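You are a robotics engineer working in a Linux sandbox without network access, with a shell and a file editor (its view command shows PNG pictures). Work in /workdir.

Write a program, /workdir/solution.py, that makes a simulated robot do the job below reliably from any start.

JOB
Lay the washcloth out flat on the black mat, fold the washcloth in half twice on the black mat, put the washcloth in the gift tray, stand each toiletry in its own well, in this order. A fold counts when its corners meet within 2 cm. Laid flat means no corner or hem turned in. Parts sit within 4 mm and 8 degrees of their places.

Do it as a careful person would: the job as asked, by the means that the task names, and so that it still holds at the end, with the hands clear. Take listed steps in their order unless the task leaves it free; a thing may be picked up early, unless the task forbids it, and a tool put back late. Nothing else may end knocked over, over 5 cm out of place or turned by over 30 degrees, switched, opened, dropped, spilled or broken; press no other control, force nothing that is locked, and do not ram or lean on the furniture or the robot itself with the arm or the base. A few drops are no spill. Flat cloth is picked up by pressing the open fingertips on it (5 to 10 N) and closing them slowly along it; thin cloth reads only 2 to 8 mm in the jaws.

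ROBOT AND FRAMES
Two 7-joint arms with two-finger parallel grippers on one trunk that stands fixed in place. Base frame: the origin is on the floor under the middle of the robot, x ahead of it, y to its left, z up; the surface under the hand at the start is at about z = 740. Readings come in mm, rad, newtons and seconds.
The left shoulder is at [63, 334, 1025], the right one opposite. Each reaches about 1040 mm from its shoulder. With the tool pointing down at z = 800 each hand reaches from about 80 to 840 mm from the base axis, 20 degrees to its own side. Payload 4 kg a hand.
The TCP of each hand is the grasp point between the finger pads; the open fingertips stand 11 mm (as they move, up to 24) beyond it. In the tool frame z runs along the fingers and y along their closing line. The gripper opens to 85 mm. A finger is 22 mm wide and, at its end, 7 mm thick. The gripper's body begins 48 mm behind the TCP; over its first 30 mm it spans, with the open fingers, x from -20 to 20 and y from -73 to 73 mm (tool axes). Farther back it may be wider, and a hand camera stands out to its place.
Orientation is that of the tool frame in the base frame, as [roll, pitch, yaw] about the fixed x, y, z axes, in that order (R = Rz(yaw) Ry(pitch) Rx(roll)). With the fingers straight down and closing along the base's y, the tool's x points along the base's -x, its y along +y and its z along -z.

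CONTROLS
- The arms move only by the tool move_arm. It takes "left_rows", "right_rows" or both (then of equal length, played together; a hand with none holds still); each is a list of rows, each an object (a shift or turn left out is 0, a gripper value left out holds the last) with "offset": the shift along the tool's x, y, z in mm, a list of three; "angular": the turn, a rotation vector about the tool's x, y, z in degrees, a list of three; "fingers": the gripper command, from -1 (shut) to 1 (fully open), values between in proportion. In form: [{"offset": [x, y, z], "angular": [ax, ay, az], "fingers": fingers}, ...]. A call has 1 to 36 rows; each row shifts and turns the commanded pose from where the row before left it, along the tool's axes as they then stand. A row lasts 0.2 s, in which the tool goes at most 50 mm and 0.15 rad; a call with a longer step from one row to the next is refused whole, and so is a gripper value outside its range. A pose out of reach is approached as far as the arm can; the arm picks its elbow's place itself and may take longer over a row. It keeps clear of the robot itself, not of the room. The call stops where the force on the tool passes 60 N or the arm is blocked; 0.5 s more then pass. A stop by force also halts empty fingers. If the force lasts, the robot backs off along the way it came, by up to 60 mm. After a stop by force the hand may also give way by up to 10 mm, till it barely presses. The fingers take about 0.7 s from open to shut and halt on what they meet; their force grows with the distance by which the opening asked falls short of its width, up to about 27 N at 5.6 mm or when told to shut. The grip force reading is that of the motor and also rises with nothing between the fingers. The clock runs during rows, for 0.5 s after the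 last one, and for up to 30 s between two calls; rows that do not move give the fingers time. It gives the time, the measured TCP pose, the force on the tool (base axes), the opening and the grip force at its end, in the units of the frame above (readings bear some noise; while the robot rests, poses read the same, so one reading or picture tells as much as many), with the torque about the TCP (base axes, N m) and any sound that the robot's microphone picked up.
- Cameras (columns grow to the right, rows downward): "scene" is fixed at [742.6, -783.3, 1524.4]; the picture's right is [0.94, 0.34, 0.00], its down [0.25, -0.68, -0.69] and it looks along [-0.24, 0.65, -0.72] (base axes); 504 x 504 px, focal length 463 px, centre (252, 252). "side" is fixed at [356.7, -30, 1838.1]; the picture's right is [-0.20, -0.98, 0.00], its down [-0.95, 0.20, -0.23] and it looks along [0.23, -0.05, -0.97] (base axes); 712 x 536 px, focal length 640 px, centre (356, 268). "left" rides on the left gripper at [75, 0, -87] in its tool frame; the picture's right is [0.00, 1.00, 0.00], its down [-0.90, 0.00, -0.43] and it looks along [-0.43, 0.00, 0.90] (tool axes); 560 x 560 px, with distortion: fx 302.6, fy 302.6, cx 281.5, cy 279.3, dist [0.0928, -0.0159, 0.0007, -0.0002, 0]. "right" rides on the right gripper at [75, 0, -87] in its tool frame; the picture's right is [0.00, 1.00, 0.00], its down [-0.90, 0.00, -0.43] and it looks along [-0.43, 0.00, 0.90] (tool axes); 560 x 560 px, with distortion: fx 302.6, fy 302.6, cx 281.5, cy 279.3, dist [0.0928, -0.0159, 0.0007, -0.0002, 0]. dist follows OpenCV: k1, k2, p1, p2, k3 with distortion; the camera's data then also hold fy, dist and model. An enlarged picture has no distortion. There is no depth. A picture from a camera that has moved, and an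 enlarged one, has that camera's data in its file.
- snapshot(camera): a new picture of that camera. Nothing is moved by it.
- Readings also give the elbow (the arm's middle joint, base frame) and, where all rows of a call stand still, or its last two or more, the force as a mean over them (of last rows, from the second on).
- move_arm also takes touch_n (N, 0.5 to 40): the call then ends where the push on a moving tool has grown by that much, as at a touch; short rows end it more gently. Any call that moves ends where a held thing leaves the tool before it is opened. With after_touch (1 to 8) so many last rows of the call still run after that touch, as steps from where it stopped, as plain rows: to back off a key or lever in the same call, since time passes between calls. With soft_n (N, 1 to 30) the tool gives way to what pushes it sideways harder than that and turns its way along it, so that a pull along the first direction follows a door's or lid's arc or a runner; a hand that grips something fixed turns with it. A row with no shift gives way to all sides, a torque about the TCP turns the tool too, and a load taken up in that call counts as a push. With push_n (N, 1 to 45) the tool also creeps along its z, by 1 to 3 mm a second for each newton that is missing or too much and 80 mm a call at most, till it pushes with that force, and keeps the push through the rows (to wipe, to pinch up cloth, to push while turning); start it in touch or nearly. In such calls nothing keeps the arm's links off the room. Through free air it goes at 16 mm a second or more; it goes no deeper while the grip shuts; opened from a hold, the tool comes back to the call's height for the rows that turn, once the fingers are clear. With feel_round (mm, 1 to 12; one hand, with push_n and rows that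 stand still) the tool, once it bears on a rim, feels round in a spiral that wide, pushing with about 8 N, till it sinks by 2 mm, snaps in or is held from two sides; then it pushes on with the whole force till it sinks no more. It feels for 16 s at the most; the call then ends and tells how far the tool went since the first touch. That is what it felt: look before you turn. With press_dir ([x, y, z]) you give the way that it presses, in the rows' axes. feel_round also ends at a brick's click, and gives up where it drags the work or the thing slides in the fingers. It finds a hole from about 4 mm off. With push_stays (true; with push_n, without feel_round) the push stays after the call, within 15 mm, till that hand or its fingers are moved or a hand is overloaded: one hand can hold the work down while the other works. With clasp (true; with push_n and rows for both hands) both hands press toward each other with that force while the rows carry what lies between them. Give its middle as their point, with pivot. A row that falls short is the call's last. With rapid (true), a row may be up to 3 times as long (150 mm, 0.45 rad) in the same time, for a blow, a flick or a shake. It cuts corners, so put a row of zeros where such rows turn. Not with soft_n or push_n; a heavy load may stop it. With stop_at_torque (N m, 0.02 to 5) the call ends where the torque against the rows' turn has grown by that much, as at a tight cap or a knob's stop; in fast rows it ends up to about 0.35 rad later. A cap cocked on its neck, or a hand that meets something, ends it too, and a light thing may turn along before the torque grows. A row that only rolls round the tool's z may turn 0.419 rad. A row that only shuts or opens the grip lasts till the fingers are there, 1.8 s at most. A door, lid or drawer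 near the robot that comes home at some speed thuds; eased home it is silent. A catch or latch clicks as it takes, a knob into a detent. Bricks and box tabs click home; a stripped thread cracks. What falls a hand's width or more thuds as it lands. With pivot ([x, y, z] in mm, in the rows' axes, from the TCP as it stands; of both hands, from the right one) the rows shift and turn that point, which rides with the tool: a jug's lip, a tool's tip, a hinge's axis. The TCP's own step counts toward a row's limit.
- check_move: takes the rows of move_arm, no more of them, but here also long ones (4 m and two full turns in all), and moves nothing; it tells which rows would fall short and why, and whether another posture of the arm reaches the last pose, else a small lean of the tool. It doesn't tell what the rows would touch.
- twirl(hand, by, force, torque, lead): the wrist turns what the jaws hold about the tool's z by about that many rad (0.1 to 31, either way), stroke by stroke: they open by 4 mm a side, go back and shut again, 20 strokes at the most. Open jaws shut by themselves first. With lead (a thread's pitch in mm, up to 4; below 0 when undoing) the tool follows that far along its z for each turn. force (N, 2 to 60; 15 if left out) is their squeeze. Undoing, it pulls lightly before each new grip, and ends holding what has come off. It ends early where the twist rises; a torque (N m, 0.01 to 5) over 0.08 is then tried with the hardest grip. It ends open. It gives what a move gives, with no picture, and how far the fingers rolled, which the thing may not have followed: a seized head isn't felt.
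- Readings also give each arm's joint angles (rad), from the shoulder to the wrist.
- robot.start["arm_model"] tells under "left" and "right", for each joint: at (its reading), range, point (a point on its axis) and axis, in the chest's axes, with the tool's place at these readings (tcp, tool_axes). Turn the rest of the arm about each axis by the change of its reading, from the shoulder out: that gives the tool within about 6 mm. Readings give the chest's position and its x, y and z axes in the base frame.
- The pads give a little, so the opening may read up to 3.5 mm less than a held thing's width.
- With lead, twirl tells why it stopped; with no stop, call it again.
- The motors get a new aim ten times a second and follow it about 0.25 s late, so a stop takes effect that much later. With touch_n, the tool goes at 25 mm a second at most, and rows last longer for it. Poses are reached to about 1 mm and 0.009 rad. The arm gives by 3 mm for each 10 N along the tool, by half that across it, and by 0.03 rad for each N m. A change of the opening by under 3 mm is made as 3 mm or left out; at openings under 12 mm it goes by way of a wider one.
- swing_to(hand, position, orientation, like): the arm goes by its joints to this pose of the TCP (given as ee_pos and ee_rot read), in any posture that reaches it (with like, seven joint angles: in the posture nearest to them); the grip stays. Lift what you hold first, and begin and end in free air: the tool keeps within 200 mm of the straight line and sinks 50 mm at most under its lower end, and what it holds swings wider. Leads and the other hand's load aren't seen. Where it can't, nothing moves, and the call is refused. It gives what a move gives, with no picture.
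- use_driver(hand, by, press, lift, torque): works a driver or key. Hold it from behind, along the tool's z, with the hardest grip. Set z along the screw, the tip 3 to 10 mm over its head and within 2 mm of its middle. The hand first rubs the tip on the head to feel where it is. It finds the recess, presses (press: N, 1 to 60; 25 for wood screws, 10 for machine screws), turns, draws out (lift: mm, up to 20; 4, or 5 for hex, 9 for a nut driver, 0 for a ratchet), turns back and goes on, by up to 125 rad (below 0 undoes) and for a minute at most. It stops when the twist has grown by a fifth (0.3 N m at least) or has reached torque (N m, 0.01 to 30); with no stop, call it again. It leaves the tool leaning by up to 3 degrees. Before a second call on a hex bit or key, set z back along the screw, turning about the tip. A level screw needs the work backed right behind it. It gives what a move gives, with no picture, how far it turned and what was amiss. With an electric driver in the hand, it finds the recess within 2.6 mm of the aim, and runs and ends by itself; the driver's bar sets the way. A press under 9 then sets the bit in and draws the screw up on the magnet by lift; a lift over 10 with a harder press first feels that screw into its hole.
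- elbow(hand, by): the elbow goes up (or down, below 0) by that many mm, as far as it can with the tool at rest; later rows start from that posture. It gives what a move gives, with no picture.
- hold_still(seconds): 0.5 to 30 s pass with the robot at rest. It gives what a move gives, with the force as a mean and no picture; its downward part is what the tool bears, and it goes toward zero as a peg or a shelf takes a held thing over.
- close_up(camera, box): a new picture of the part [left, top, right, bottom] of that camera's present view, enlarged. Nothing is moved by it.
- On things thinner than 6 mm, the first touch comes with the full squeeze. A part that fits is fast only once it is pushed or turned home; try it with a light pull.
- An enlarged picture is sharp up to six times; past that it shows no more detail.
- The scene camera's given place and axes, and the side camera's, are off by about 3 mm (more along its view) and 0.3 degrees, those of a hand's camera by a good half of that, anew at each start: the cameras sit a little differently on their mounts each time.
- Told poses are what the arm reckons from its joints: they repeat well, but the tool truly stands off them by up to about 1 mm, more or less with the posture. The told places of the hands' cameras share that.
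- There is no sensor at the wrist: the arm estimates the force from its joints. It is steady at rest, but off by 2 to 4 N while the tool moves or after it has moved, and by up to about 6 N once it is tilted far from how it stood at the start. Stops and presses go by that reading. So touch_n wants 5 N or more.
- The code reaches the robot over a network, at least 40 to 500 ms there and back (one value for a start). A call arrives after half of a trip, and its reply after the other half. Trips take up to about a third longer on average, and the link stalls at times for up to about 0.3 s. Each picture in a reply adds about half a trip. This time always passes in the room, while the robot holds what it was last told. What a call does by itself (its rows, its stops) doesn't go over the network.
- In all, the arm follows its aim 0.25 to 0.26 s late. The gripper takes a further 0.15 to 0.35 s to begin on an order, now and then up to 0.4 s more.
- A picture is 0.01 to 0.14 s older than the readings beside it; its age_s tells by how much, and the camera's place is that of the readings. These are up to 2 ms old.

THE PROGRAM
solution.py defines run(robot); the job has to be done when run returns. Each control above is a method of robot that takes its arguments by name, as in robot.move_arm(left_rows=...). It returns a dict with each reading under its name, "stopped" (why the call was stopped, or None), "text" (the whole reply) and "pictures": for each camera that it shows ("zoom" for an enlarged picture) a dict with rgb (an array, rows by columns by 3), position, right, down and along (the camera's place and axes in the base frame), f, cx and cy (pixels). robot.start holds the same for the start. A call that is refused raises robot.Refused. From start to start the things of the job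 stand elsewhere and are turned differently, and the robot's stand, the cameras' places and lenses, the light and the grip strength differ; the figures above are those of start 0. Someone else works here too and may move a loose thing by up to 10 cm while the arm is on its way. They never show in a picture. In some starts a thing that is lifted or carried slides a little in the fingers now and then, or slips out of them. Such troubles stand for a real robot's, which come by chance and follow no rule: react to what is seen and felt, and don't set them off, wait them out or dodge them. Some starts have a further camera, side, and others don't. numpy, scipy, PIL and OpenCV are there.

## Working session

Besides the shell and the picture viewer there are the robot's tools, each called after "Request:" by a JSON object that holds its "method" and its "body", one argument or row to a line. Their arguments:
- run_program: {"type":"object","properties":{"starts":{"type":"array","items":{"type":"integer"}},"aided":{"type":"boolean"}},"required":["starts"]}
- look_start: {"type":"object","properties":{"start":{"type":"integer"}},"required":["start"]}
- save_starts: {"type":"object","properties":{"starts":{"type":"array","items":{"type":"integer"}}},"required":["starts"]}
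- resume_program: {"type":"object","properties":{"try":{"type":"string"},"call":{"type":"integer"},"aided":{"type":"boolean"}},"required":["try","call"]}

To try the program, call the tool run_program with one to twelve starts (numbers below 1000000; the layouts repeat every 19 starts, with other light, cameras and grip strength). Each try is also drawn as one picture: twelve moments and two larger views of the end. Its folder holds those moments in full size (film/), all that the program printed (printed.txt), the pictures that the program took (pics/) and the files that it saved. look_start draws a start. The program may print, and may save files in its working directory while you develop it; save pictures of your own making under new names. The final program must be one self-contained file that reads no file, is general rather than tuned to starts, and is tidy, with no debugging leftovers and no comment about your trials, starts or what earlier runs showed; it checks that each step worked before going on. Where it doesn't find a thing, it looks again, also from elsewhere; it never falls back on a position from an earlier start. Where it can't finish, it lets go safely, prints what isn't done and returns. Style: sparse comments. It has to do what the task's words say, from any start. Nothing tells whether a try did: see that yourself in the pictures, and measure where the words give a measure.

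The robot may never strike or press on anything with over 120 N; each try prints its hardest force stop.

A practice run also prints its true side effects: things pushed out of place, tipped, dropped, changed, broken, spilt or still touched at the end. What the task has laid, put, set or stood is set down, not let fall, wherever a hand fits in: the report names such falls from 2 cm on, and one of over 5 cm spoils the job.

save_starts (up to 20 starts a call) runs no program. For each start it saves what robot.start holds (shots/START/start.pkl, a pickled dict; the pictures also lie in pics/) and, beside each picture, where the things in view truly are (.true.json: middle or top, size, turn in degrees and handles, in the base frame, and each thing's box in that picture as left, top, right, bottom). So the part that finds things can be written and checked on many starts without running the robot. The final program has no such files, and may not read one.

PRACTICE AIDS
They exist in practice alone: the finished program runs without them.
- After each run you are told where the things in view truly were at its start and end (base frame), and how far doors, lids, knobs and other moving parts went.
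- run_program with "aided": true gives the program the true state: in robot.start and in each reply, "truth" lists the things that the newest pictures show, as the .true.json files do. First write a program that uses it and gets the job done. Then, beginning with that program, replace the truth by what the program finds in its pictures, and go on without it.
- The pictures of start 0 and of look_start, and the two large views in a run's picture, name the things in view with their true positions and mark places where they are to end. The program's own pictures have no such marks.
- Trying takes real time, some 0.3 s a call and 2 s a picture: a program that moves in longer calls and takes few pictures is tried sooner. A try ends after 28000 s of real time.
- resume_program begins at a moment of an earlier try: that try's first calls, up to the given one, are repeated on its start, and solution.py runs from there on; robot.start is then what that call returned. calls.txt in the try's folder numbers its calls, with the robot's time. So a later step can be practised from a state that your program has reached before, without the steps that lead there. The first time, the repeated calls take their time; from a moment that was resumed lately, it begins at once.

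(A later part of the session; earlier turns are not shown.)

```bash
cd /workdir && cat dev/final.sh && wc -l src/*.py && cat src/f_items.py
```

```text
cd /workdir; python3 dev/final.py; python3 -m py_compile solution.py; grep -n -E "[^.]\blog\(|\bP\[|DEV|imwrite|truth|_N\[" solution.py; python3 dev/lint.py; wc -l solution.py; date
   400 src/a_motion.py
   269 src/b_clothvis.py
   143 src/c_trayvis.py
   215 src/d_itemvis.py
   539 src/e_cloth.py
   462 src/f_items.py
    22 src/z_run.py
  2050 total


# ---------------------------------------------------------------- handling the toiletries

HAND = 'right'
LEVEL = np.eye(3)[:2]


class Grasp:
    """A hold from above on a standing toiletry, leaned no more than the arm needs."""

    def __init__(self, thing, yaw, higher):
        self.width = thing.size[1]
        self.opening = self.width + 16
        self.height = max(thing.height - 22, TRAY_TOP - WELL_FLOOR + 3 + tip_length(self.width)) + higher
        self.R = within_reach(HAND, thing.point(self.height - 10), down(yaw))[1]

    def pose(self, thing, above=0.0):
        pads = thing.point(self.height - 12)
        return pads - 12 * self.R[:, 2] + UP * above, self.R


def holding(pose, thing, goal):
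    """The pose at which a hand that holds the thing from `pose` has brought it to `goal`."""
    rotation = goal.R @ thing.R.T
    return goal.foot + rotation @ (pose[0] - thing.foot), rotation @ pose[1]


def raised(pose, by):
    return pose[0] + UP * by, pose[1]


def reachable(pose):
    return within_reach(HAND, pose[0] + tip_length(0) * pose[1][:, 2], pose[1])


class Finder:
    """Keeps track of the tray and the toiletries."""

    def __init__(self, rig):
        self.rig = rig
        self.tray = self.cast = None
        self.things, self.doubts = {}, {}
        self.placed, self.handled = set(), set()
        self.mishaps = dict.fromkeys(WELLS, 0)

    def look(self, target, eye):
        self.rig.rise([HAND], SAFE_Z)
        self.rig.travel({HAND: self.rig.vantage(HAND, target, eye, (-90, 90))}, OPEN)
        return self.rig.snap(HAND)

    def seated(self, name):
        return Thing(name, self.tray.spot(WELL_ROW, WELLS[name][0], WELL_FLOOR), self.tray.R @ turn(UP, 90),
                     TRAY_TOP - WELL_FLOOR)

    def over_tray(self, points, margin=0.0):
        return np.all(np.abs(self.tray.local(points)[..., :2]) < TRAY / 2 + margin, -1)

    def shown(self, view, tray, held=None):
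        """Which of the tray's edge points are hidden by neither the hand, the cloth nor a toiletry."""
        points, cloth = tray.edges()[0], pink_mask(view)
        cover = np.zeros(view.rgb.shape[:2], np.uint8) if cloth is None else np.uint8(cloth)
        for thing in [self.seated(name) for name in self.placed] + [held] * bool(held):
            cv2.fillConvexPoly(cover, cv2.convexHull(np.int32(view.project(thing.surface()))), 1)
        return (self.rig.unhidden(HAND, view, points)
                & (view.sample(cv2.dilate(cover, None, iterations=5), points[None])[0] == 0))

    def track_tray(self, view, held=None, reach=0):
        tray = search_tray(view, self.tray, reach) if reach else self.tray
        tray = fit_site(view, tray, self.shown(view, tray, held))
        self.tray = tray or self.tray
        return tray is not None

    def follow_tray(self, view, held=None):
        return self.track_tray(view, held) or self.track_tray(view, held, 130)

    def find_tray(self):
        near = self.tray
        for x, y in ((0, 0), (100, -120), (-100, -120), (0, 120), (0, -300)):
            self.tray = near.moved(x, y, 0)
            view = self.look(self.tray.spot(0, -30, TRAY_TOP), self.tray.spot(-20, -50, TRAY_TOP + 420))
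            if self.track_tray(view, reach=200):
                self.cast = colour_cast(view, self.tray)
                P['cast'] = self.cast  # DEV
                return
        self.tray = near
        raise Trouble('the tray was not found')

    def calibrate(self):
        """Learns the camera's errors by turning the hand over the wells."""
        def sight(view):
            return (self.tray, self.shown(view, self.tray)) if self.follow_tray(view) else (None, None)

        for higher in (0, 40):
            if self.rig.calibrate(HAND, [within_reach(HAND, self.tray.spot(WELL_ROW, 0, TRAY_TOP + z + higher), down(yaw))
                                         for yaw, z in ((-90, 126), (0, 101), (90, 86))], sight):
                break

    def in_well(self, name, sights):
        seated = self.seated(name)
        seen = fit_thing(seated, sights, LEVEL, step=2, finest=0.25)
        log('RESULT well', name[:4], (seen.foot - seated.foot)[:2], seen.score, seen.quality)  # DEV
        return seen.score > 0.18 + 0.06 * norm(seen.foot - seated.foot)

    def check_wells(self):
        """Looks at the wells from two sides, and notes which toiletries stand in theirs."""
        self.find_tray()
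        sights = []
        for x in (-100, 70):
            view = self.look(self.tray.spot(WELL_ROW, 0, TRAY_TOP), self.tray.spot(WELL_ROW + x, 0, TRAY_TOP + 300))
            self.track_tray(view)
            sights.append(Colours(view, self.cast))
        self.placed = {name for name in WELLS if self.in_well(name, sights)}

    def identify(self, name, sights):
        floors = TABLE, TRAY_TOP - 6
        found = search_thing(name, sights, attitudes(name), floors)
        if not found or self.over_tray(found[0].middle):
            found += search_thing(name, sights, LEANS, floors, np.eye(3))
        return max(found, key=lambda thing: thing.score + 0.04 * thing.upright, default=None)

    def survey(self):
        """Finds the toiletries that are not in their wells."""
        doubts, self.doubts, self.things, sights = self.doubts, {}, {}, []
        wanted = [name for name in WELLS if name not in self.placed]
        for target, eye in (((60, -160), (-30, -250)), ((90, -160), (150, -250)), ((60, -140), (60, -120)),
                            ((-120, -60), (-190, -160)), ((250, -100), (210, -200)), ((60, 40), (150, 0)),
                            ((60, 40), (-60, 0)), ((60, -350), (0, -350)), ((60, -350), (140, -350))):
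            view = self.look(self.tray.spot(*target, TABLE), self.tray.spot(*eye, TABLE + 440))
            sights.append(Colours(view, self.cast))
            for earlier, name in itertools.product(sights[-3:-1], wanted):
                thing = name not in self.things and self.identify(name, [earlier, sights[-1]])
                if thing and self.over_tray(thing.middle, 350) and norm(thing.middle - doubts.get(name, 0)) > 20:
                    self.things[name] = thing.resting(TABLE) if thing.lowest() < TABLE + 12 else thing
            if len(self.things) == len(wanted):
                break
        log('RESULT survey', len(sights), [(n[:4], t.quality) for n, t in self.things.items()])  # DEV

    def inspect(self, thing):
        """Looks closely, from three sides, at a toiletry that may lie or lean anyhow."""
        sights = []
        for angle in heading(thing.R[:, 0]) + vec(180, 90, 0):
            self.rig.rise([HAND], SAFE_Z)
            eye = at(thing.middle + toward(angle) * 110, TABLE + 290)
            self.rig.travel({HAND: self.rig.vantage(HAND, thing.middle, eye, (-90, 90))}, OPEN)
            sights.append(Colours(self.rig.zoom(HAND, square(thing.middle, 85)), self.cast))
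        seen = self.identify(thing.name, sights)
        if seen is None:
            self.doubts[thing.name] = thing.middle
            raise Trouble(f'the {thing.name} is no longer where it was seen')
        free = fit_thing(fit_thing(seen, sights, np.eye(3), seen.R.T), sights, np.eye(3), seen.R.T, 2)
        if abs(seen.lowest() - TABLE) < 5 and free.R[:, 2] @ seen.R[:, 2] > 0.98:
            free = seen.resting(TABLE)
        thing = self.things[thing.name] = free if free.round else read_label(free, sights)
        log_thing(self.rig, 'inspect', thing)  # DEV
        return thing

    def spot_thing(self, thing, reach):
        """Looks again at a toiletry; None if it is not within about `reach` of where it was."""
        sights = [Colours(self.rig.zoom(HAND, np.vstack([square(thing.middle, reach + 40), thing.surface()])), self.cast)]
        found = [fit_thing(thing, sights, LEVEL, [UP], 2)]
        if reach > 20:
            ways = [R for R in attitudes(thing.name) if R[2, 2] > 0.5]
            found += search_thing(thing.name, sights, ways, [thing.lowest()])
        best = max(found, key=lambda t: t.score * convincing(t) * (norm(t.foot - thing.foot) < reach + 15))
        log_thing(self.rig, 'spot', best)  # DEV
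        return best if convincing(best) or best.score > 0.2 + norm(best.foot - thing.foot) / 50 else None


class Packer(Finder):
    """Stands the toiletries in their wells."""

    def obstacles(self, name):
        others = [self.seated(n) for n in self.placed] + [t for n, t in self.things.items() if n != name]
        return np.vstack([self.tray.edges()[0]] + [thing.surface() for thing in others])

    def choose_grasp(self, thing):
        obstacles = self.obstacles(thing.name)
        far = self.tray.local(thing.foot)[0] > 170
        side = -90 + 120 * self.mishaps[thing.name]

        def merit(grasp):
            p, R = grasp.pose(thing)
            ahead = self.tray.R[:, 0] @ R
            return (min(clearance(obstacles, (p, R), grasp.opening).min(), 16) / 4 + 10 * min(0.06, ease(HAND, p, R))
                    - 8 * abs(R[2, 1]) - 2 * abs(R[2, 0]) - grasp.height / 12 - abs(wrap(heading(R[:, 0]) - side)) / 400
                    - far * (2 * max(0, ahead[0]) + 0.5 * abs(ahead[1])))

        yaws = range(0, 360, 15) if thing.round else heading(thing.R[:, 0]) + vec(0, 180)
        return max((Grasp(thing, yaw, higher) for yaw in yaws for higher in (0, 17 * (not thing.round))), key=merit)

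    def pick(self, name):
        """Closes in on a standing toiletry, looking again at each stage, and takes hold of it."""
        rig, thing = self.rig, self.things[name]
        for _ in range(4):
            grasp = self.choose_grasp(thing)
            rig.rise([HAND], SAFE_Z)
            rig.travel({HAND: within_reach(HAND, at(thing.foot, max(SAFE_Z - 24, thing.point(thing.height + 70)[2])),
                                           grasp.R)}, grasp.opening)
            for above, reach in ((thing.height - grasp.height + 34, 100), (0, 10), (None, 10)):
                before, thing = thing, self.spot_thing(thing, reach)
                if thing is None and reach > 20:
                    raise Trouble(f'the {name} is no longer where it was seen')
                if thing is None or norm(thing.foot - before.foot) > (10 if reach > 20 else 3):
                    thing = self.things[name] = thing or before
                    break
                if above is None:
                    return self.close_on(before, grasp.height - 12, grasp.width)
                if not rig.go(HAND, *grasp.pose(thing, above), **({} if above else {'touch_n': 7})):
                    break
        raise Trouble(f'the hand did not get round the {name}')

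    def grip(self, name, width):
        self.handled.add(name)
        self.rig.fingers([HAND], 0)
        if abs(self.rig.width(HAND) - width) > 3.5:
            raise Trouble(f'the {name} is not held squarely')

    def close_on(self, thing, height, width):
        """Grips a standing toiletry at this height, and returns it as the pads have squared it."""
        self.grip(thing.name, width)
        p, R = self.rig.pose(HAND)
        axis = unit(np.cross(R[:, 1], np.cross(thing.R[:, 2], R[:, 1])))
        pads = thing.point(height)
        pads -= R[:, 1] * ((pads - p) @ R[:, 1])
        return Thing(thing.name, pads - axis * height, np.c_[np.cross(R[:, 1], axis), R[:, 1], axis])

    def bear(self, name, poses, **options):
        """Takes the held toiletry gently through these poses of the hand; False if the hand was stopped."""
        width = self.rig.width(HAND)
        for pose in poses:
            done = self.rig.play({HAND: self.rig.route(HAND, *pose, None, 18)}, **options)
            if self.rig.width(HAND) < width - 3 or 'left the tool' in str(self.rig.state['stopped']):
                raise Trouble(f'the {name} slipped out of the fingers')
            if not done and self.rig.state['stopped']:
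                return False
        return True

    def way_round(self, thing, goal):
        """A waypoint for the foot of a carried toiletry: low, clear of the others, and not over the cloth."""
        obstacles = self.obstacles(thing.name)
        obstacles = obstacles[obstacles[:, 2] > TRAY_TOP + 4]
        room = thing.size[1] / 2 + 26
        room = np.where(self.over_tray(obstacles), np.minimum(room, np.linalg.norm((obstacles - goal)[:, :2], axis=1) - 1), room)
        vias = [self.tray.spot(x, y, 0) for x in range(-148, 183, 30) for y in range(-280, -110, 25)]
        choices = []
        for via in [(thing.foot + goal) / 2] + vias:
            path = np.vstack([np.linspace(thing.foot, via, 25), np.linspace(via, goal, 25)])
            near = spatial.distance.cdist(obstacles[:, :2], path[:, :2]).min(1) < room
            z = obstacles[near, 2].max(initial=TRAY_TOP) + 16
            toll = 1 + self.over_tray(path, 15) * (1 + 3 * (self.tray.local(path)[:, 0] < WELL_ROW - 20))
            choices.append((np.linalg.norm(np.diff(path[:, :2], axis=0), axis=1) @ toll[1:] + 6 * z, at(via, z)))
        return min(choices, key=lambda choice: choice[0])[1]

    def insert(self, held, hold, over):
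        """Lowers the held toiletry, which is above its well, till it stands on the floor of it."""
        rig = self.rig

        def now():
            return held.carried(hold, rig.pose(HAND))

        before = self.seated(held.name).foot
        if not self.follow_tray(rig.snap(HAND), now()) or norm(self.seated(held.name).foot - before) > 15:
            return False
        self.bear(held.name, [over(TRAY_TOP + 14)])
        self.track_tray(rig.zoom(HAND, np.vstack([square(at(now().foot, TRAY_TOP), 65), now().surface()])), now())
        self.bear(held.name, [over(WELL_FLOOR - 8)], touch_n=7)
        log('RESULT depth', held.name[:4], now().foot - self.seated(held.name).foot)  # DEV
        if now().foot[2] > TRAY_TOP - 7:
            rig.call('move_arm', right_rows=[{}] * 4, push_n=8, feel_round=5, press_dir=(-rig.pose(HAND)[1][2]).tolist())
            log('RESULT felt', now().foot - self.seated(held.name).foot)  # DEV
        return now().foot[2] < TRAY_TOP - 6

    def place(self, held):
        """Carries the held toiletry to its well; if it will not go in, sets it down again where it stood."""
        rig, name = self.rig, held.name
        hold = rig.pose(HAND)

        def over(z):
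            seated = self.seated(name)
            return raised(holding(hold, held, seated), z - seated.foot[2])

        via = self.way_round(held, self.seated(name).foot)
        end = over(via[2])
        way = [raised(hold, 12), reachable(raised(hold, via[2] - held.foot[2])),
               reachable((end[0] + at(via - self.seated(name).foot, 0), end[1])), end]
        passed = list(itertools.takewhile(lambda pose: self.bear(name, [pose]), way))
        if len(passed) < len(way) or not self.insert(held, hold, over):
            self.bear(name, passed[::-1])
            self.bear(name, [raised(hold, -5)], touch_n=7)
            raise Trouble(f'the {name} did not go into its well')
        self.let_go()
        self.placed.add(name)
        del self.things[name]
        view = rig.snap(HAND)
        if not (self.follow_tray(view) and self.in_well(name, [Colours(view, self.cast)])):
            raise Trouble(f'the {name} does not stand in its well')

    def set_down(self):
        """Lowers whatever is still held till it bears on something, and lets go."""
        rig = self.rig
        if rig.width(HAND) > 14 and rig.state[HAND + '_gripper_force'] > 15 and rig.force(HAND)[2] < 5:
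            rig.go(HAND, at(rig.pose(HAND)[0], TABLE + 15), touch_n=6)
        self.let_go()

    def let_go(self):
        self.rig.fingers([HAND], min(OPEN, self.rig.width(HAND) + 14))
        self.rig.rise([HAND], SAFE_Z + 20)

    def side_holds(self, thing):
        """The poses, each with its width, in which the hand could take a toiletry that lies or leans."""
        if not thing.round:
            lines = [(thing.R[:, k], thing.size[k]) for k in range(3)]
        elif abs(thing.R[2, 2]) > 0.98:
            lines = [(unit(np.cross(thing.R[:, 2], toward(a))), thing.size[0]) for a in range(0, 180, 30)]
        else:
            lines = [(unit(np.cross(thing.R[:, 2], UP)), thing.size[0]), (thing.R[:, 2], thing.height)]
        by_wells = self.over_tray(thing.middle) and self.tray.local(thing.middle)[0] > WELL_ROW - 40
        floor = max(thing.lowest(), TRAY_TOP * by_wells)
        for (line, width), sign, tilt in itertools.product(lines, (1, -1), range(-55, 56, 5)):
            if abs(line[2]) < 0.5 and width < OPEN - 8:
                along = turn(line, tilt) @ unit(line * line[2] - UP)
                R = np.c_[np.cross(sign * line, along), sign * line, along]
                tip = thing.middle + along * 9
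                tip += UP * max(0, floor + 2.5 + 11 * abs(R[2, 0]) + (width / 2 + 14) * abs(line[2]) - tip[2])
                if (tip - thing.middle) @ along > 0:
                    yield (tcp(tip, R, width), R), width

    def surroundings(self, thing):
        """The obstacles, with walls for the things that stand behind and beside the work."""
        back = max(200, self.tray.local(thing.middle)[0] + 25)
        walls = [self.tray.spot(back + 0.3 * z, y, TABLE + z) for y in range(-125, 400, 25) for z in range(0, 280, 20)]
        walls += [self.tray.spot(x, -440, TABLE + z) for x in range(-100, 350, 25) for z in range(0, 210, 20)]
        return np.vstack([self.obstacles(thing.name)[::2], walls])

    def shifts(self, thing):
        """Ways to set a fallen toiletry on the table, standing or lying: each a merit, a hold, its width and a goal."""
        obstacles = self.surroundings(thing)

        def over_table(pose):
            return pose[0][2] + min(np.array([(100, 0, -72), (-45, 0, -78)]) @ pose[1][2]) - TABLE - 8

        def room(pose, width):
            free = min(15, 150 * ease(HAND, *pose), 150 * ease(HAND, *raised(pose, 70)), over_table(pose))
            return min(free, clearance(obstacles, pose, width + 12).min() - 1) if free > 0 else free - 1

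        def slanted(middle, yaw, side, tilt):
            R = lean(down(yaw + side), toward(yaw), tilt)
            return room((tcp(middle + 9 * R[:, 2], R, thing.size[1]), R), thing.size[1])

        def room_to_stand(lying):
            return max(min(slanted(lying.middle, heading(-lying.R[:, 2]), *slant), end) for slant, end in ends.items())

        spots = [self.tray.spot(x, -178, TABLE) for x in range(-90, 261, 70)] + [at(thing.middle, TABLE)]
        spots += [self.tray.spot(x, -235, TABLE) for x in (-90, -20, 260)]
        spots = [spot for spot in spots if not self.over_tray(spot) and np.linalg.norm((obstacles - spot)[:, :2], axis=1).min() > 60]
        ends = {(side, tilt): max((slanted(spot + UP * thing.height / 2, yaw, side + 180, 90 - tilt)
                                   for spot in spots for yaw in range(0, 360, 30)), default=0)
                for side in (0, 180) for tilt in (35, 45, 55)}
        holds = sorted(((room(*hold), *hold) for hold in self.side_holds(thing)), key=lambda h: 6 * h[1][1][2, 2] - h[0])
        for k, (free, pose, width) in enumerate(holds):
            line = pose[1][:, 1]
            endwise = abs(line @ thing.R[:, 2]) > 0.5
            top = -pose[1][:, 2] if endwise else thing.R[:, 2]
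            pitches = [0] * (k < 4) if endwise else [0, 90, -90] if k < 4 or free > 0 > top[2] + 0.7 else [0] * bool(free > 0)
            for pitch, yaw in itertools.product(pitches, range(0, 360, 30)):
                rotation = turn(UP, yaw) @ turn((0, 1, 0), pitch) @ np.array([np.cross(line, top), line, top])
                if (rotation @ pose[1])[2, 2] > -0.55:
                    continue
                for spot in spots:
                    goal = thing.moved(spot - thing.middle, rotation).resting(TABLE)
                    after = room(holding(pose, thing, goal), width)
                    promise = 50 if goal.upright or after < 2 else room_to_stand(goal)
                    if min(after, promise) >= 2:
                        yield free + after + promise - norm(spot - thing.middle) / 25, pose, width, goal

    def plan_righting(self, thing):
        """The best shift that stands the toiletry up, or else lays it so that the next one can; None if there is none."""
        plans = [plan[1:] for plan in sorted(self.shifts(thing), key=lambda plan: -plan[0])]
        log('RESULT plan', len(plans))  # DEV
        for pose, width, goal in plans[:40:3]:
            if goal.upright or any(further[-1].upright for further in self.shifts(goal)):
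                return pose, width, goal
        return plans[0] if plans else None

    def shift(self, thing, pose, width, goal):
        """Takes a toiletry with the hand at this pose and sets it down as `goal`."""
        rig, name = self.rig, thing.name
        opening = min(OPEN, width + 12)
        rig.rise([HAND], SAFE_Z)
        rig.travel({HAND: reachable(raised(pose, SAFE_Z - pose[0][2]))}, opening)
        rig.travel({HAND: raised(pose, 70)}, opening)
        seen = self.spot_thing(thing, 10)
        if seen is None or norm(seen.middle - thing.middle) > 8:
            raise Trouble(f'the {name} is no longer where it was seen')
        pose, thing = holding(pose, thing, seen), seen
        rig.go(HAND, *raised(pose, 45))
        rig.go(HAND, *pose, touch_n=7)
        if norm(rig.pose(HAND)[0] - pose[0]) > 7:
            return self.coax(thing)
        self.grip(name, width)
        hold = rig.pose(HAND)
        end = holding(hold, thing, goal)
        obstacles = self.obstacles(name)
        near = spatial.distance.cdist(obstacles[:, :2], np.linspace(hold[0], end[0], 30)[:, :2]).min(1) < 150
        z = obstacles[near, 2].max(initial=TABLE) + 65
        out = thing.R[:, 2] if thing.R[2, 2] > 0.7 else UP
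        self.bear(name, [(hold[0] + out * 22, hold[1])] + [reachable((at(p, z), R)) for p, R in (hold, end)] + [raised(end, 20)])
        self.set_down()
        self.things[name] = goal

    def coax(self, thing):
        """With the shut fingertips on its top, draws a toiletry away from what leaves the fingers no room."""
        rig, obstacles = self.rig, self.surroundings(thing)
        away = at(thing.middle - obstacles[np.argmin(np.linalg.norm(obstacles - thing.middle, axis=1))], 0)
        start = max(-6, 13 - norm(away))
        tip = at(thing.middle + unit(away) * start, thing.surface()[:, 2].max())
        top = max((within_reach(HAND, tip, down(heading(away) + a)) for a in (0, 180)),
                  key=lambda pose: min(100 * ease(HAND, *pose), clearance(obstacles, pose, 0).min()))
        rig.rise([HAND], SAFE_Z)
        rig.travel({HAND: reachable(raised(top, SAFE_Z - top[0][2]))}, 0)
        rig.go(HAND, *raised(top, 30))
        rig.go(HAND, *raised(top, -10), touch_n=5)
        rig.go(HAND, rig.pose(HAND)[0] + unit(away) * max(10, 20 - 2 * start), step=3, push_n=4)
        rig.rise([HAND], SAFE_Z)
        log('RESULT coaxed')  # DEV

    def stand_up(self, name):
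        """Sees to it that the toiletry stands upright on the table."""
        thing = self.things[name]
        if np.allclose(thing.R[:, 2], UP) and thing.lowest() < TABLE + 1 and name not in self.handled:
            return
        for _ in range(6):
            thing = self.inspect(self.things[name])
            if thing.upright and thing.lowest() < TABLE + 5:
                return
            plan = self.plan_righting(thing)
            if plan:
                self.shift(thing, *plan)
            elif self.mishaps[name] > 1:
                self.coax(thing)
            else:
                break
        raise Trouble(f'the {name} could not be stood up')

    def pack(self):
        """Places the toiletries one by one, and looks at everything anew after each mishap."""
        for _ in range(14):
            self.survey()
            for name in sorted(self.things, key=lambda n: (self.mishaps[n] - 2 * self.over_tray(self.things[n].middle), -WELLS[n][0])):
                try:
                    self.stand_up(name)
                    self.place(self.pick(name))
                except Trouble as trouble:
                    log('TROUBLE', trouble)  # DEV
                    self.mishaps[name] += 1
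                    self.set_down()
                    break
            self.check_wells()
            if len(self.placed) == len(WELLS):
                return
        raise Trouble('not in their wells: ' + ', '.join(name for name in WELLS if name not in self.placed))
```

```bash
cd /workdir && cat src/a_motion.py src/z_run.py
```

```text
import copy
import functools
import itertools

import cv2
import numpy as np
from scipy import ndimage, optimize, spatial
from scipy.spatial.transform import Rotation as Rot

HANDS = ('left', 'right')
SIDE = {'left': 1.0, 'right': -1.0}
OTHER = {'left': 'right', 'right': 'left'}
UP = np.array([0.0, 0.0, 1.0])
UPPER_ARM, FOREARM, WRIST = 420.8, 314.4, 309.5
OPEN = 85.0
TABLE = 740.0


class Trouble(Exception):
    """A step did not work."""


# ---------------------------------------------------------------- geometry

def vec(*a):
    return np.array(a, float)


def at(p, z):
    return vec(p[0], p[1], z)


def norm(v):
    return float(np.linalg.norm(v))


def unit(v):
    return np.asarray(v, float) / max(norm(v), 1e-9)


def heading(v):
    return float(np.degrees(np.arctan2(v[1], v[0])))


def toward(deg):
    return vec(np.cos(np.radians(deg)), np.sin(np.radians(deg)), 0)


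def wrap(deg, period=360):
    return (deg + period / 2) % period - period / 2


def turn(axis, deg):
    return Rot.from_rotvec(unit(axis) * np.radians(deg)).as_matrix()


def down(yaw):
    """Fingers straight down, the camera on the side that `yaw` points to."""
    return turn(UP, yaw) @ np.diag([1.0, -1.0, -1.0])


def lean(R, way, deg):
    """Tips the tool so that the fingers point more along the level direction `way`."""
    return turn(np.cross(way, UP), deg) @ R


def tip_length(opening):
    """How far the fingertips stand beyond the TCP."""
    return np.sqrt(57.15 ** 2 - (opening / 2 - 6) ** 2) - 32.8


def tcp(tip, R, opening=0.0):
    return tip - tip_length(opening) * R[:, 2]


def square(centre, half, yaw=0.0):
    return np.array([centre + toward(yaw + a) * half * np.sqrt(2) for a in (45, 135, 225, 315)])


def shoulder(hand):
    return vec(60, 332 * SIDE[hand], 1025)


def zyz(M):
    return (np.arctan2(M[1, 2], M[0, 2]), np.arccos(np.clip(M[2, 2], -1, 1)), np.arctan2(M[2, 1], -M[2, 0]))


def posture(hand, p, R):
    """Joint angles with the elbow up for a tool pose, or None if it is too far."""
    span = p - WRIST * R[:, 2] - shoulder(hand)
    d = norm(span)
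    if not 250 < d < UPPER_ARM + FOREARM - 3:
        return None
    azimuth = np.arctan2(span[1], span[0])
    bend = np.arccos((d * d - UPPER_ARM ** 2 - FOREARM ** 2) / (2 * UPPER_ARM * FOREARM))
    upper = np.arccos(span[2] / d) - np.arctan2(FOREARM * np.sin(bend), UPPER_ARM + FOREARM * np.cos(bend))
    ca, sa, cf, sf = np.cos(azimuth), np.sin(azimuth), np.cos(upper + bend), np.sin(upper + bend)
    forearm = np.array([[ca * cf, -sa, ca * sf], [sa * cf, ca, sa * sf], [-sf, 0, cf]])
    a, b, c = zyz(forearm.T @ R * vec(-1, -1, 1))
    s = SIDE[hand]
    return vec(-s * azimuth, upper, 0, bend, s * a, b, s * c)


def ease(hand, p, R, roll=True):
    """Roughly the radians left to the nearest joint limit; below 0 the pose is to be avoided."""
    q = posture(hand, p, R)
    if q is None:
        return -0.5 - abs(norm(p - WRIST * R[:, 2] - shoulder(hand)) - 500) / 500
    return min(q[1] + 0.1, q[3] - 0.3, 2.45 - q[3], 1.98 - q[5], q[5] * np.cos(q[4]) - 0.3, 2.7 - abs(q[6]) * roll)


def within_reach(hand, tip, R):
    """The pose with the shut fingertips at `tip`, leaned away from R no more than the arm needs."""
    outward = at(tip - shoulder(hand), 0)
    leans = {deg: lean(R, outward, deg) for deg in range(-40, 51, 2)}
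    best = max(leans, key=lambda deg: min(0.06, ease(hand, tcp(tip, leans[deg]), leans[deg], False)) - abs(deg) / 2000)
    return tcp(tip, leans[best]), leans[best]


def gap(left, right):
    """Roughly the free space between the two arms with the hands at these poses."""
    places = [(0, 0, 0), (0, 35, -60), (0, -35, -60), (70, 0, -100), (0, 0, -130), (0, 0, -200), (0, 0, -WRIST)]
    radii = vec(15, 30, 30, 35, 48, 48, 65, 60, 60, 60)
    balls = []
    for hand, (p, R) in zip(HANDS, (left, right)):
        points = p + np.array(places) @ R.T
        elbow = (points[-1] + shoulder(hand)) / 2 + UP * 200
        balls.append(np.vstack([points, np.linspace(points[-1], elbow, 4)[1:]]))
    return (np.linalg.norm(balls[0][:, None] - balls[1], axis=2) - radii[:, None] - radii).min()


def clearance(points, pose, opening, camera=True):
    """How far each point is from the hand at this pose."""
    w, tip = opening / 2, tip_length(opening)
    boxes = np.array([[(-11, w, -48), (11, w + 8, tip)], [(-13, w, -48), (13, w + 20, tip - 18)],
                      [(-20, w, -48), (20, w + 33, tip - 36)], [(-20, 0, -78), (20, 73, -48)],
                      [(-45, 0, -300), (45, 50, -78)]] + [[(45, 0, -128), (100, 50, -72)]] * camera)
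    local = (points - pose[0]) @ pose[1]
    local[..., 1] = np.abs(local[..., 1])
    local = local[..., None, :]
    return np.linalg.norm(local - np.clip(local, boxes[:, 0], boxes[:, 1]), axis=-1).min(-1)


def between(a, b, step=35.0, spin=0.13, rows=1):
    """Poses (p, R, opening) along the straight way from pose a to pose b."""
    shift = b[0] - a[0]
    rotation = Rot.from_matrix(a[1].T @ b[1]).as_rotvec()
    n = max(rows, int(np.ceil(norm(shift) / step)), int(np.ceil(norm(rotation) / spin)))
    opening = b[2] if len(b) > 2 else None
    return [(a[0] + shift * k / n, a[1] @ Rot.from_rotvec(rotation * k / n).as_matrix(), opening)
            for k in range(1, n + 1)]


def rows_of(start, poses):
    """The rows for move_arm that lead from a pose through further ones."""
    p, R = start
    rows = []
    for q, Q, opening in poses:
        row = {'offset': (R.T @ (q - p)).tolist(), 'angular': Rot.from_matrix(R.T @ Q).as_rotvec(degrees=True).tolist()}
        if opening is not None:
            row['fingers'] = float(np.clip(2 * opening / OPEN - 1, -1, 1))
        rows.append(row)
        p, R = q, Q
    return rows


# ---------------------------------------------------------------- pictures

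class View:
    """A picture with its camera."""

    def __init__(self, picture):
        self.rgb = picture['rgb']
        self.origin = np.array(picture['position'], float)
        self.axes = np.array([unit(picture[k]) for k in ('right', 'down', 'along')])
        self.focal = vec(picture['f'], picture.get('fy', picture['f']))
        self.centre = vec(picture['cx'], picture['cy']) - 0.5
        self.dist = np.array(picture.get('dist', np.zeros(5)), float)
        self.size = vec(self.rgb.shape[1], self.rgb.shape[0])

    def adjusted(self, error):
        """The same picture with its camera shifted (mm) and turned (degrees) along its own axes."""
        view = copy.copy(self)
        view.origin = self.origin + error[:3] @ self.axes
        view.axes = Rot.from_rotvec(error[3:], degrees=True).as_matrix() @ self.axes
        return view

    def distort(self, xy):
        k1, k2, p1, p2, k3 = self.dist
        x, y = xy[..., 0], xy[..., 1]
        r = np.minimum(x * x + y * y, 2.5)
        gain = 1 + r * (k1 + r * (k2 + r * k3))
        return np.stack([x * gain + 2 * p1 * x * y + p2 * (r + 2 * x * x),
                         y * gain + 2 * p2 * x * y + p1 * (r + 2 * y * y)], -1)

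    def project(self, points):
        c = (np.asarray(points, float) - self.origin) @ self.axes.T
        return self.distort(np.clip(c[..., :2] / np.maximum(c[..., 2:], 1e-3), -9, 9)) * self.focal + self.centre

    def rays(self, pixels):
        seen = (np.asarray(pixels, float) - self.centre) / self.focal
        xy = seen.copy()
        for _ in range(10):
            xy += seen - self.distort(xy)
        return np.concatenate([xy, np.ones_like(xy[..., :1])], -1) @ self.axes

    def on_plane(self, pixels, z):
        d = self.rays(pixels)
        return self.origin + d * ((z - self.origin[2]) / np.minimum(d[..., 2:], -1e-3))

    def inside(self, pixels, margin=0):
        return np.all((pixels >= margin) & (pixels <= self.size - 1 - margin), -1)

    def sample(self, image, points):
        """Values of `image`, laid out like this picture, at a grid of places in the room."""
        uv = self.project(points).astype(np.float32)
        return cv2.remap(image, uv[..., 0], uv[..., 1], cv2.INTER_LINEAR)


# ---------------------------------------------------------------- the robot

class Rig:
    """Moves in base-frame poses and keeps the latest readings."""

    def __init__(self, robot):
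        self.robot = robot
        self.state = dict(robot.start)
        pictures = robot.start.get('pictures') or {}
        self.mounts = {hand: (View(pictures[hand]), *self.pose(hand)) for hand in HANDS if hand in pictures}
        self.errors = {hand: (np.zeros(6), np.zeros(3)) for hand in HANDS}

    def call(self, name, **arguments):
        try:
            reply = getattr(self.robot, name)(**arguments)
        except self.robot.Refused as refusal:
            raise Trouble(f'{name} was refused: {refusal}')
        self.state.update(reply)
        note(self, name, reply)  # DEV
        return reply

    def pose(self, hand):
        return (np.array(self.state[hand + '_ee_pos'], float),
                Rot.from_euler('xyz', self.state[hand + '_ee_rot']).as_matrix())

    def tip(self, hand):
        p, R = self.pose(hand)
        return p + tip_length(0) * R[:, 2]

    def width(self, hand):
        return self.state[hand + '_width']

    def force(self, hand):
        return np.array(self.state[hand + '_force'], float)

    def play(self, paths, **options):
        """Runs each hand's list of poses; False if the move was stopped or fell short."""
        n = max(len(path) for path in paths.values())
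        paths = {hand: path + path[-1:] * (n - len(path)) for hand, path in paths.items()}
        for first in range(0, max(1, n - 1), 35):
            part = {hand: path[first:first + 36] for hand, path in paths.items()}
            reply = self.call('move_arm', **{h + '_rows': rows_of(self.pose(h), part[h]) for h in part}, **options)
            log_miss(self, part)  # DEV
            if reply['stopped'] or any(norm(self.pose(h)[0] - part[h][-1][0]) > 12 for h in part):
                return False
        return True

    def move(self, goals, step=35.0, **options):
        """Takes each hand straight through its list of poses, the hands keeping time with each other."""
        last = {hand: self.pose(hand) for hand in goals}
        paths = {hand: [] for hand in goals}
        for stage in zip(*goals.values()):
            n = max(len(between(last[hand], goal, step)) for hand, goal in zip(goals, stage))
            for hand, goal in zip(goals, stage):
                paths[hand] += between(last[hand], goal, step, rows=n)
                last[hand] = goal
        return self.play(paths, **options)

    def go(self, hand, p, R=None, opening=None, step=35.0, **options):
        return self.move({hand: [(p, self.pose(hand)[1] if R is None else R, opening)]}, step, **options)

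    def fingers(self, hands, opening):
        self.call('move_arm', **{hand + '_rows': [{'fingers': 2 * opening / OPEN - 1}] for hand in hands})

    def route(self, hand, p, R, opening, step=45.0):
        """A straight way that turns the wrist the way round that its last joint allows."""
        start, S = self.pose(hand)
        axis = np.cross(S[:, 2], R[:, 2])
        tilt = unit(axis) * np.arctan2(norm(axis), S[:, 2] @ R[:, 2])
        rest = (Rot.from_rotvec(tilt).as_matrix() @ S).T @ R
        wanted = self.roll_to(hand, p, R)
        roll = wanted + wrap(np.arctan2(rest[1, 0], rest[0, 0]) - wanted, 2 * np.pi)
        n = max(1, int(np.ceil(norm(p - start) / step)), int(np.ceil(np.hypot(roll, norm(tilt)) / 0.145)))
        return [(start + (p - start) * s,
                 Rot.from_rotvec(tilt * s).as_matrix() @ S @ Rot.from_rotvec(UP * roll * s).as_matrix(), opening)
                for s in np.arange(1, n + 1) / n]

    def roll_to(self, hand, p, R):
        q = posture(hand, p, R)
        return 0.0 if q is None else SIDE[hand] * (q[6] - self.state[hand + '_joint angles'][6])

    def swing(self, hand, p, R):
        """Goes by the joints, which also brings a cramped arm back to its usual posture."""
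        like = posture(hand, p, R)
        try:
            return like is not None and not self.call(
                'swing_to', hand=hand, position=p.tolist(), like=like.tolist(),
                orientation=Rot.from_matrix(R).as_euler('xyz').tolist())['stopped']
        except Trouble:
            log('swing refused')  # DEV
            return False

    def travel(self, goals, opening=None):
        """Takes hands through free air to their poses."""
        for _ in range(2):
            if self.play({hand: self.route(hand, *goal, opening) for hand, goal in goals.items()}):
                break
            if self.state['stopped']:
                return False
        for hand, (p, R) in goals.items():
            q = self.state[hand + '_joint angles']
            cramped = q[5] < 0 or max(abs(q[0]), abs(q[2])) > 2.2 or norm(self.pose(hand)[0] - p) > 12
            if cramped and opening and min(p[2], self.pose(hand)[0][2]) > TABLE + 160:
                self.swing(hand, p, R)
        return all(norm(self.pose(hand)[0] - p) < 12 for hand, (p, R) in goals.items())

    def rise(self, hands, z):
        low = {hand: self.pose(hand) for hand in hands if self.pose(hand)[0][2] < z - 5}
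        if low:
            self.move({hand: [(at(p, z), R)] for hand, (p, R) in low.items()})

    def corrected(self, hand, picture):
        on_mount, in_room = self.errors[hand]
        view = View(picture).adjusted(on_mount)
        view.origin -= in_room
        keep(self, hand, view)  # DEV
        return view

    def snap(self, hand):
        return self.corrected(hand, self.call('snapshot', camera=hand)['pictures'][hand])

    def camera(self, hand, p, R):
        """The hand's camera as it stands at this pose of the tool."""
        if hand not in self.mounts:
            self.mounts[hand] = (self.snap(hand), *self.pose(hand))
        known, q, Q = self.mounts[hand]
        view = copy.copy(known)
        view.origin = p + R @ Q.T @ (known.origin - q)
        view.axes = known.axes @ Q @ R.T
        return view

    def zoom(self, hand, points):
        """An enlarged picture, by the hand's camera, of these points."""
        view = self.camera(hand, *self.pose(hand))
        uv = view.project(points)
        half = int(np.clip((uv.max(0) - uv.min(0)).max() / 2, 40, view.size.min() / 2))
        centre = np.clip((uv.max(0) + uv.min(0)) / 2, half, view.size - half).astype(int)
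        box = [int(v) for v in (*(centre - half), *(centre + half))]
        return self.corrected(hand, self.call('close_up', camera=hand, box=box)['pictures']['zoom'])

    def unhidden(self, hand, view, points):
        """Which of the points this hand leaves in sight."""
        rays = points - view.origin
        rays /= np.linalg.norm(rays, axis=1, keepdims=True)
        depths = norm(self.pose(hand)[0] - view.origin) * np.linspace(0.4, 1.4, 40)
        steps = view.origin + rays[:, None] * depths[:, None]
        return clearance(steps, self.pose(hand), self.width(hand), False).min(1) > 3

    def calibrate(self, hand, poses, sight):
        """Learns the camera's errors; `sight` gives the site in a view and which of its edge points show."""
        sightings, reached = [], []
        for pose in poses:
            self.travel({hand: pose}, OPEN)
            view = self.snap(hand)
            site, shown = sight(view)
            if site is None:
                return False
            sightings.append((view, site, shown))
            reached.append(self.pose(hand))
        on_mount = mount_error(sightings)
        if on_mount is None:
            return False
        offsets = np.concatenate([view.origin - p for (view, _, _), (p, _) in zip(sightings, reached)])
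        in_room = np.linalg.lstsq(np.vstack([np.c_[R, np.eye(3, 2)] for _, R in reached]), offsets, rcond=None)[0][3:]
        log('INROOM', in_room)  # DEV
        self.errors[hand] = on_mount, at(in_room, 0)
        return True

    def vantage(self, hand, target, eye, yaws=(0, 90, -90, 180)):
        """A pose from which the camera, at or near `eye`, sees the target clear of the fingers."""
        mount = self.camera(hand, np.zeros(3), np.eye(3)).origin
        home = unit(at(shoulder(hand) - eye, 0))
        choices = []
        for yaw, pull in itertools.product(yaws, (0, 40, -40, 80, -80, 120, 170, 230, 300)):
            place = eye + home * pull
            ray, wanted = down(yaw) @ unit(vec(-0.14, 0, 1)), unit(target - place)
            axis = np.cross(ray, wanted)
            R = turn(axis, np.degrees(np.arcsin(norm(axis)))) @ down(yaw)
            p = place - R @ mount
            choices.append((5 * min(0.12, ease(hand, p, R)) - abs(pull) / 800 - abs(self.roll_to(hand, p, R)) / 15, p, R))
        return max(choices, key=lambda choice: choice[0])[1:]


# ---------------------------------------------------------------- the job

def run(robot):
    rig = Rig(robot)
    packer = Packer(rig)
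    folder = Folder(rig, packer)
    undone = ['folding the washcloth and putting it in the tray', 'standing the toiletries in their wells']
    try:
        folder.find_mat()
        folder.park('left')
        packer.tray = Tray(*folder.spot(0, -(MAT[1] + TRAY[1]) / 2, 0)[:2], folder.mat.yaw)
        packer.find_tray()
        packer.calibrate()
        if not folder.pack():
            print('Not done: the corners of the folded washcloth are more than 2 cm apart.')
        undone.pop(0)
        packer.pack()
    except Trouble as trouble:
        print(f'Not done: {"; ".join(undone)} ({trouble}).')
    rig.rise(HANDS, SAFE_Z)
```

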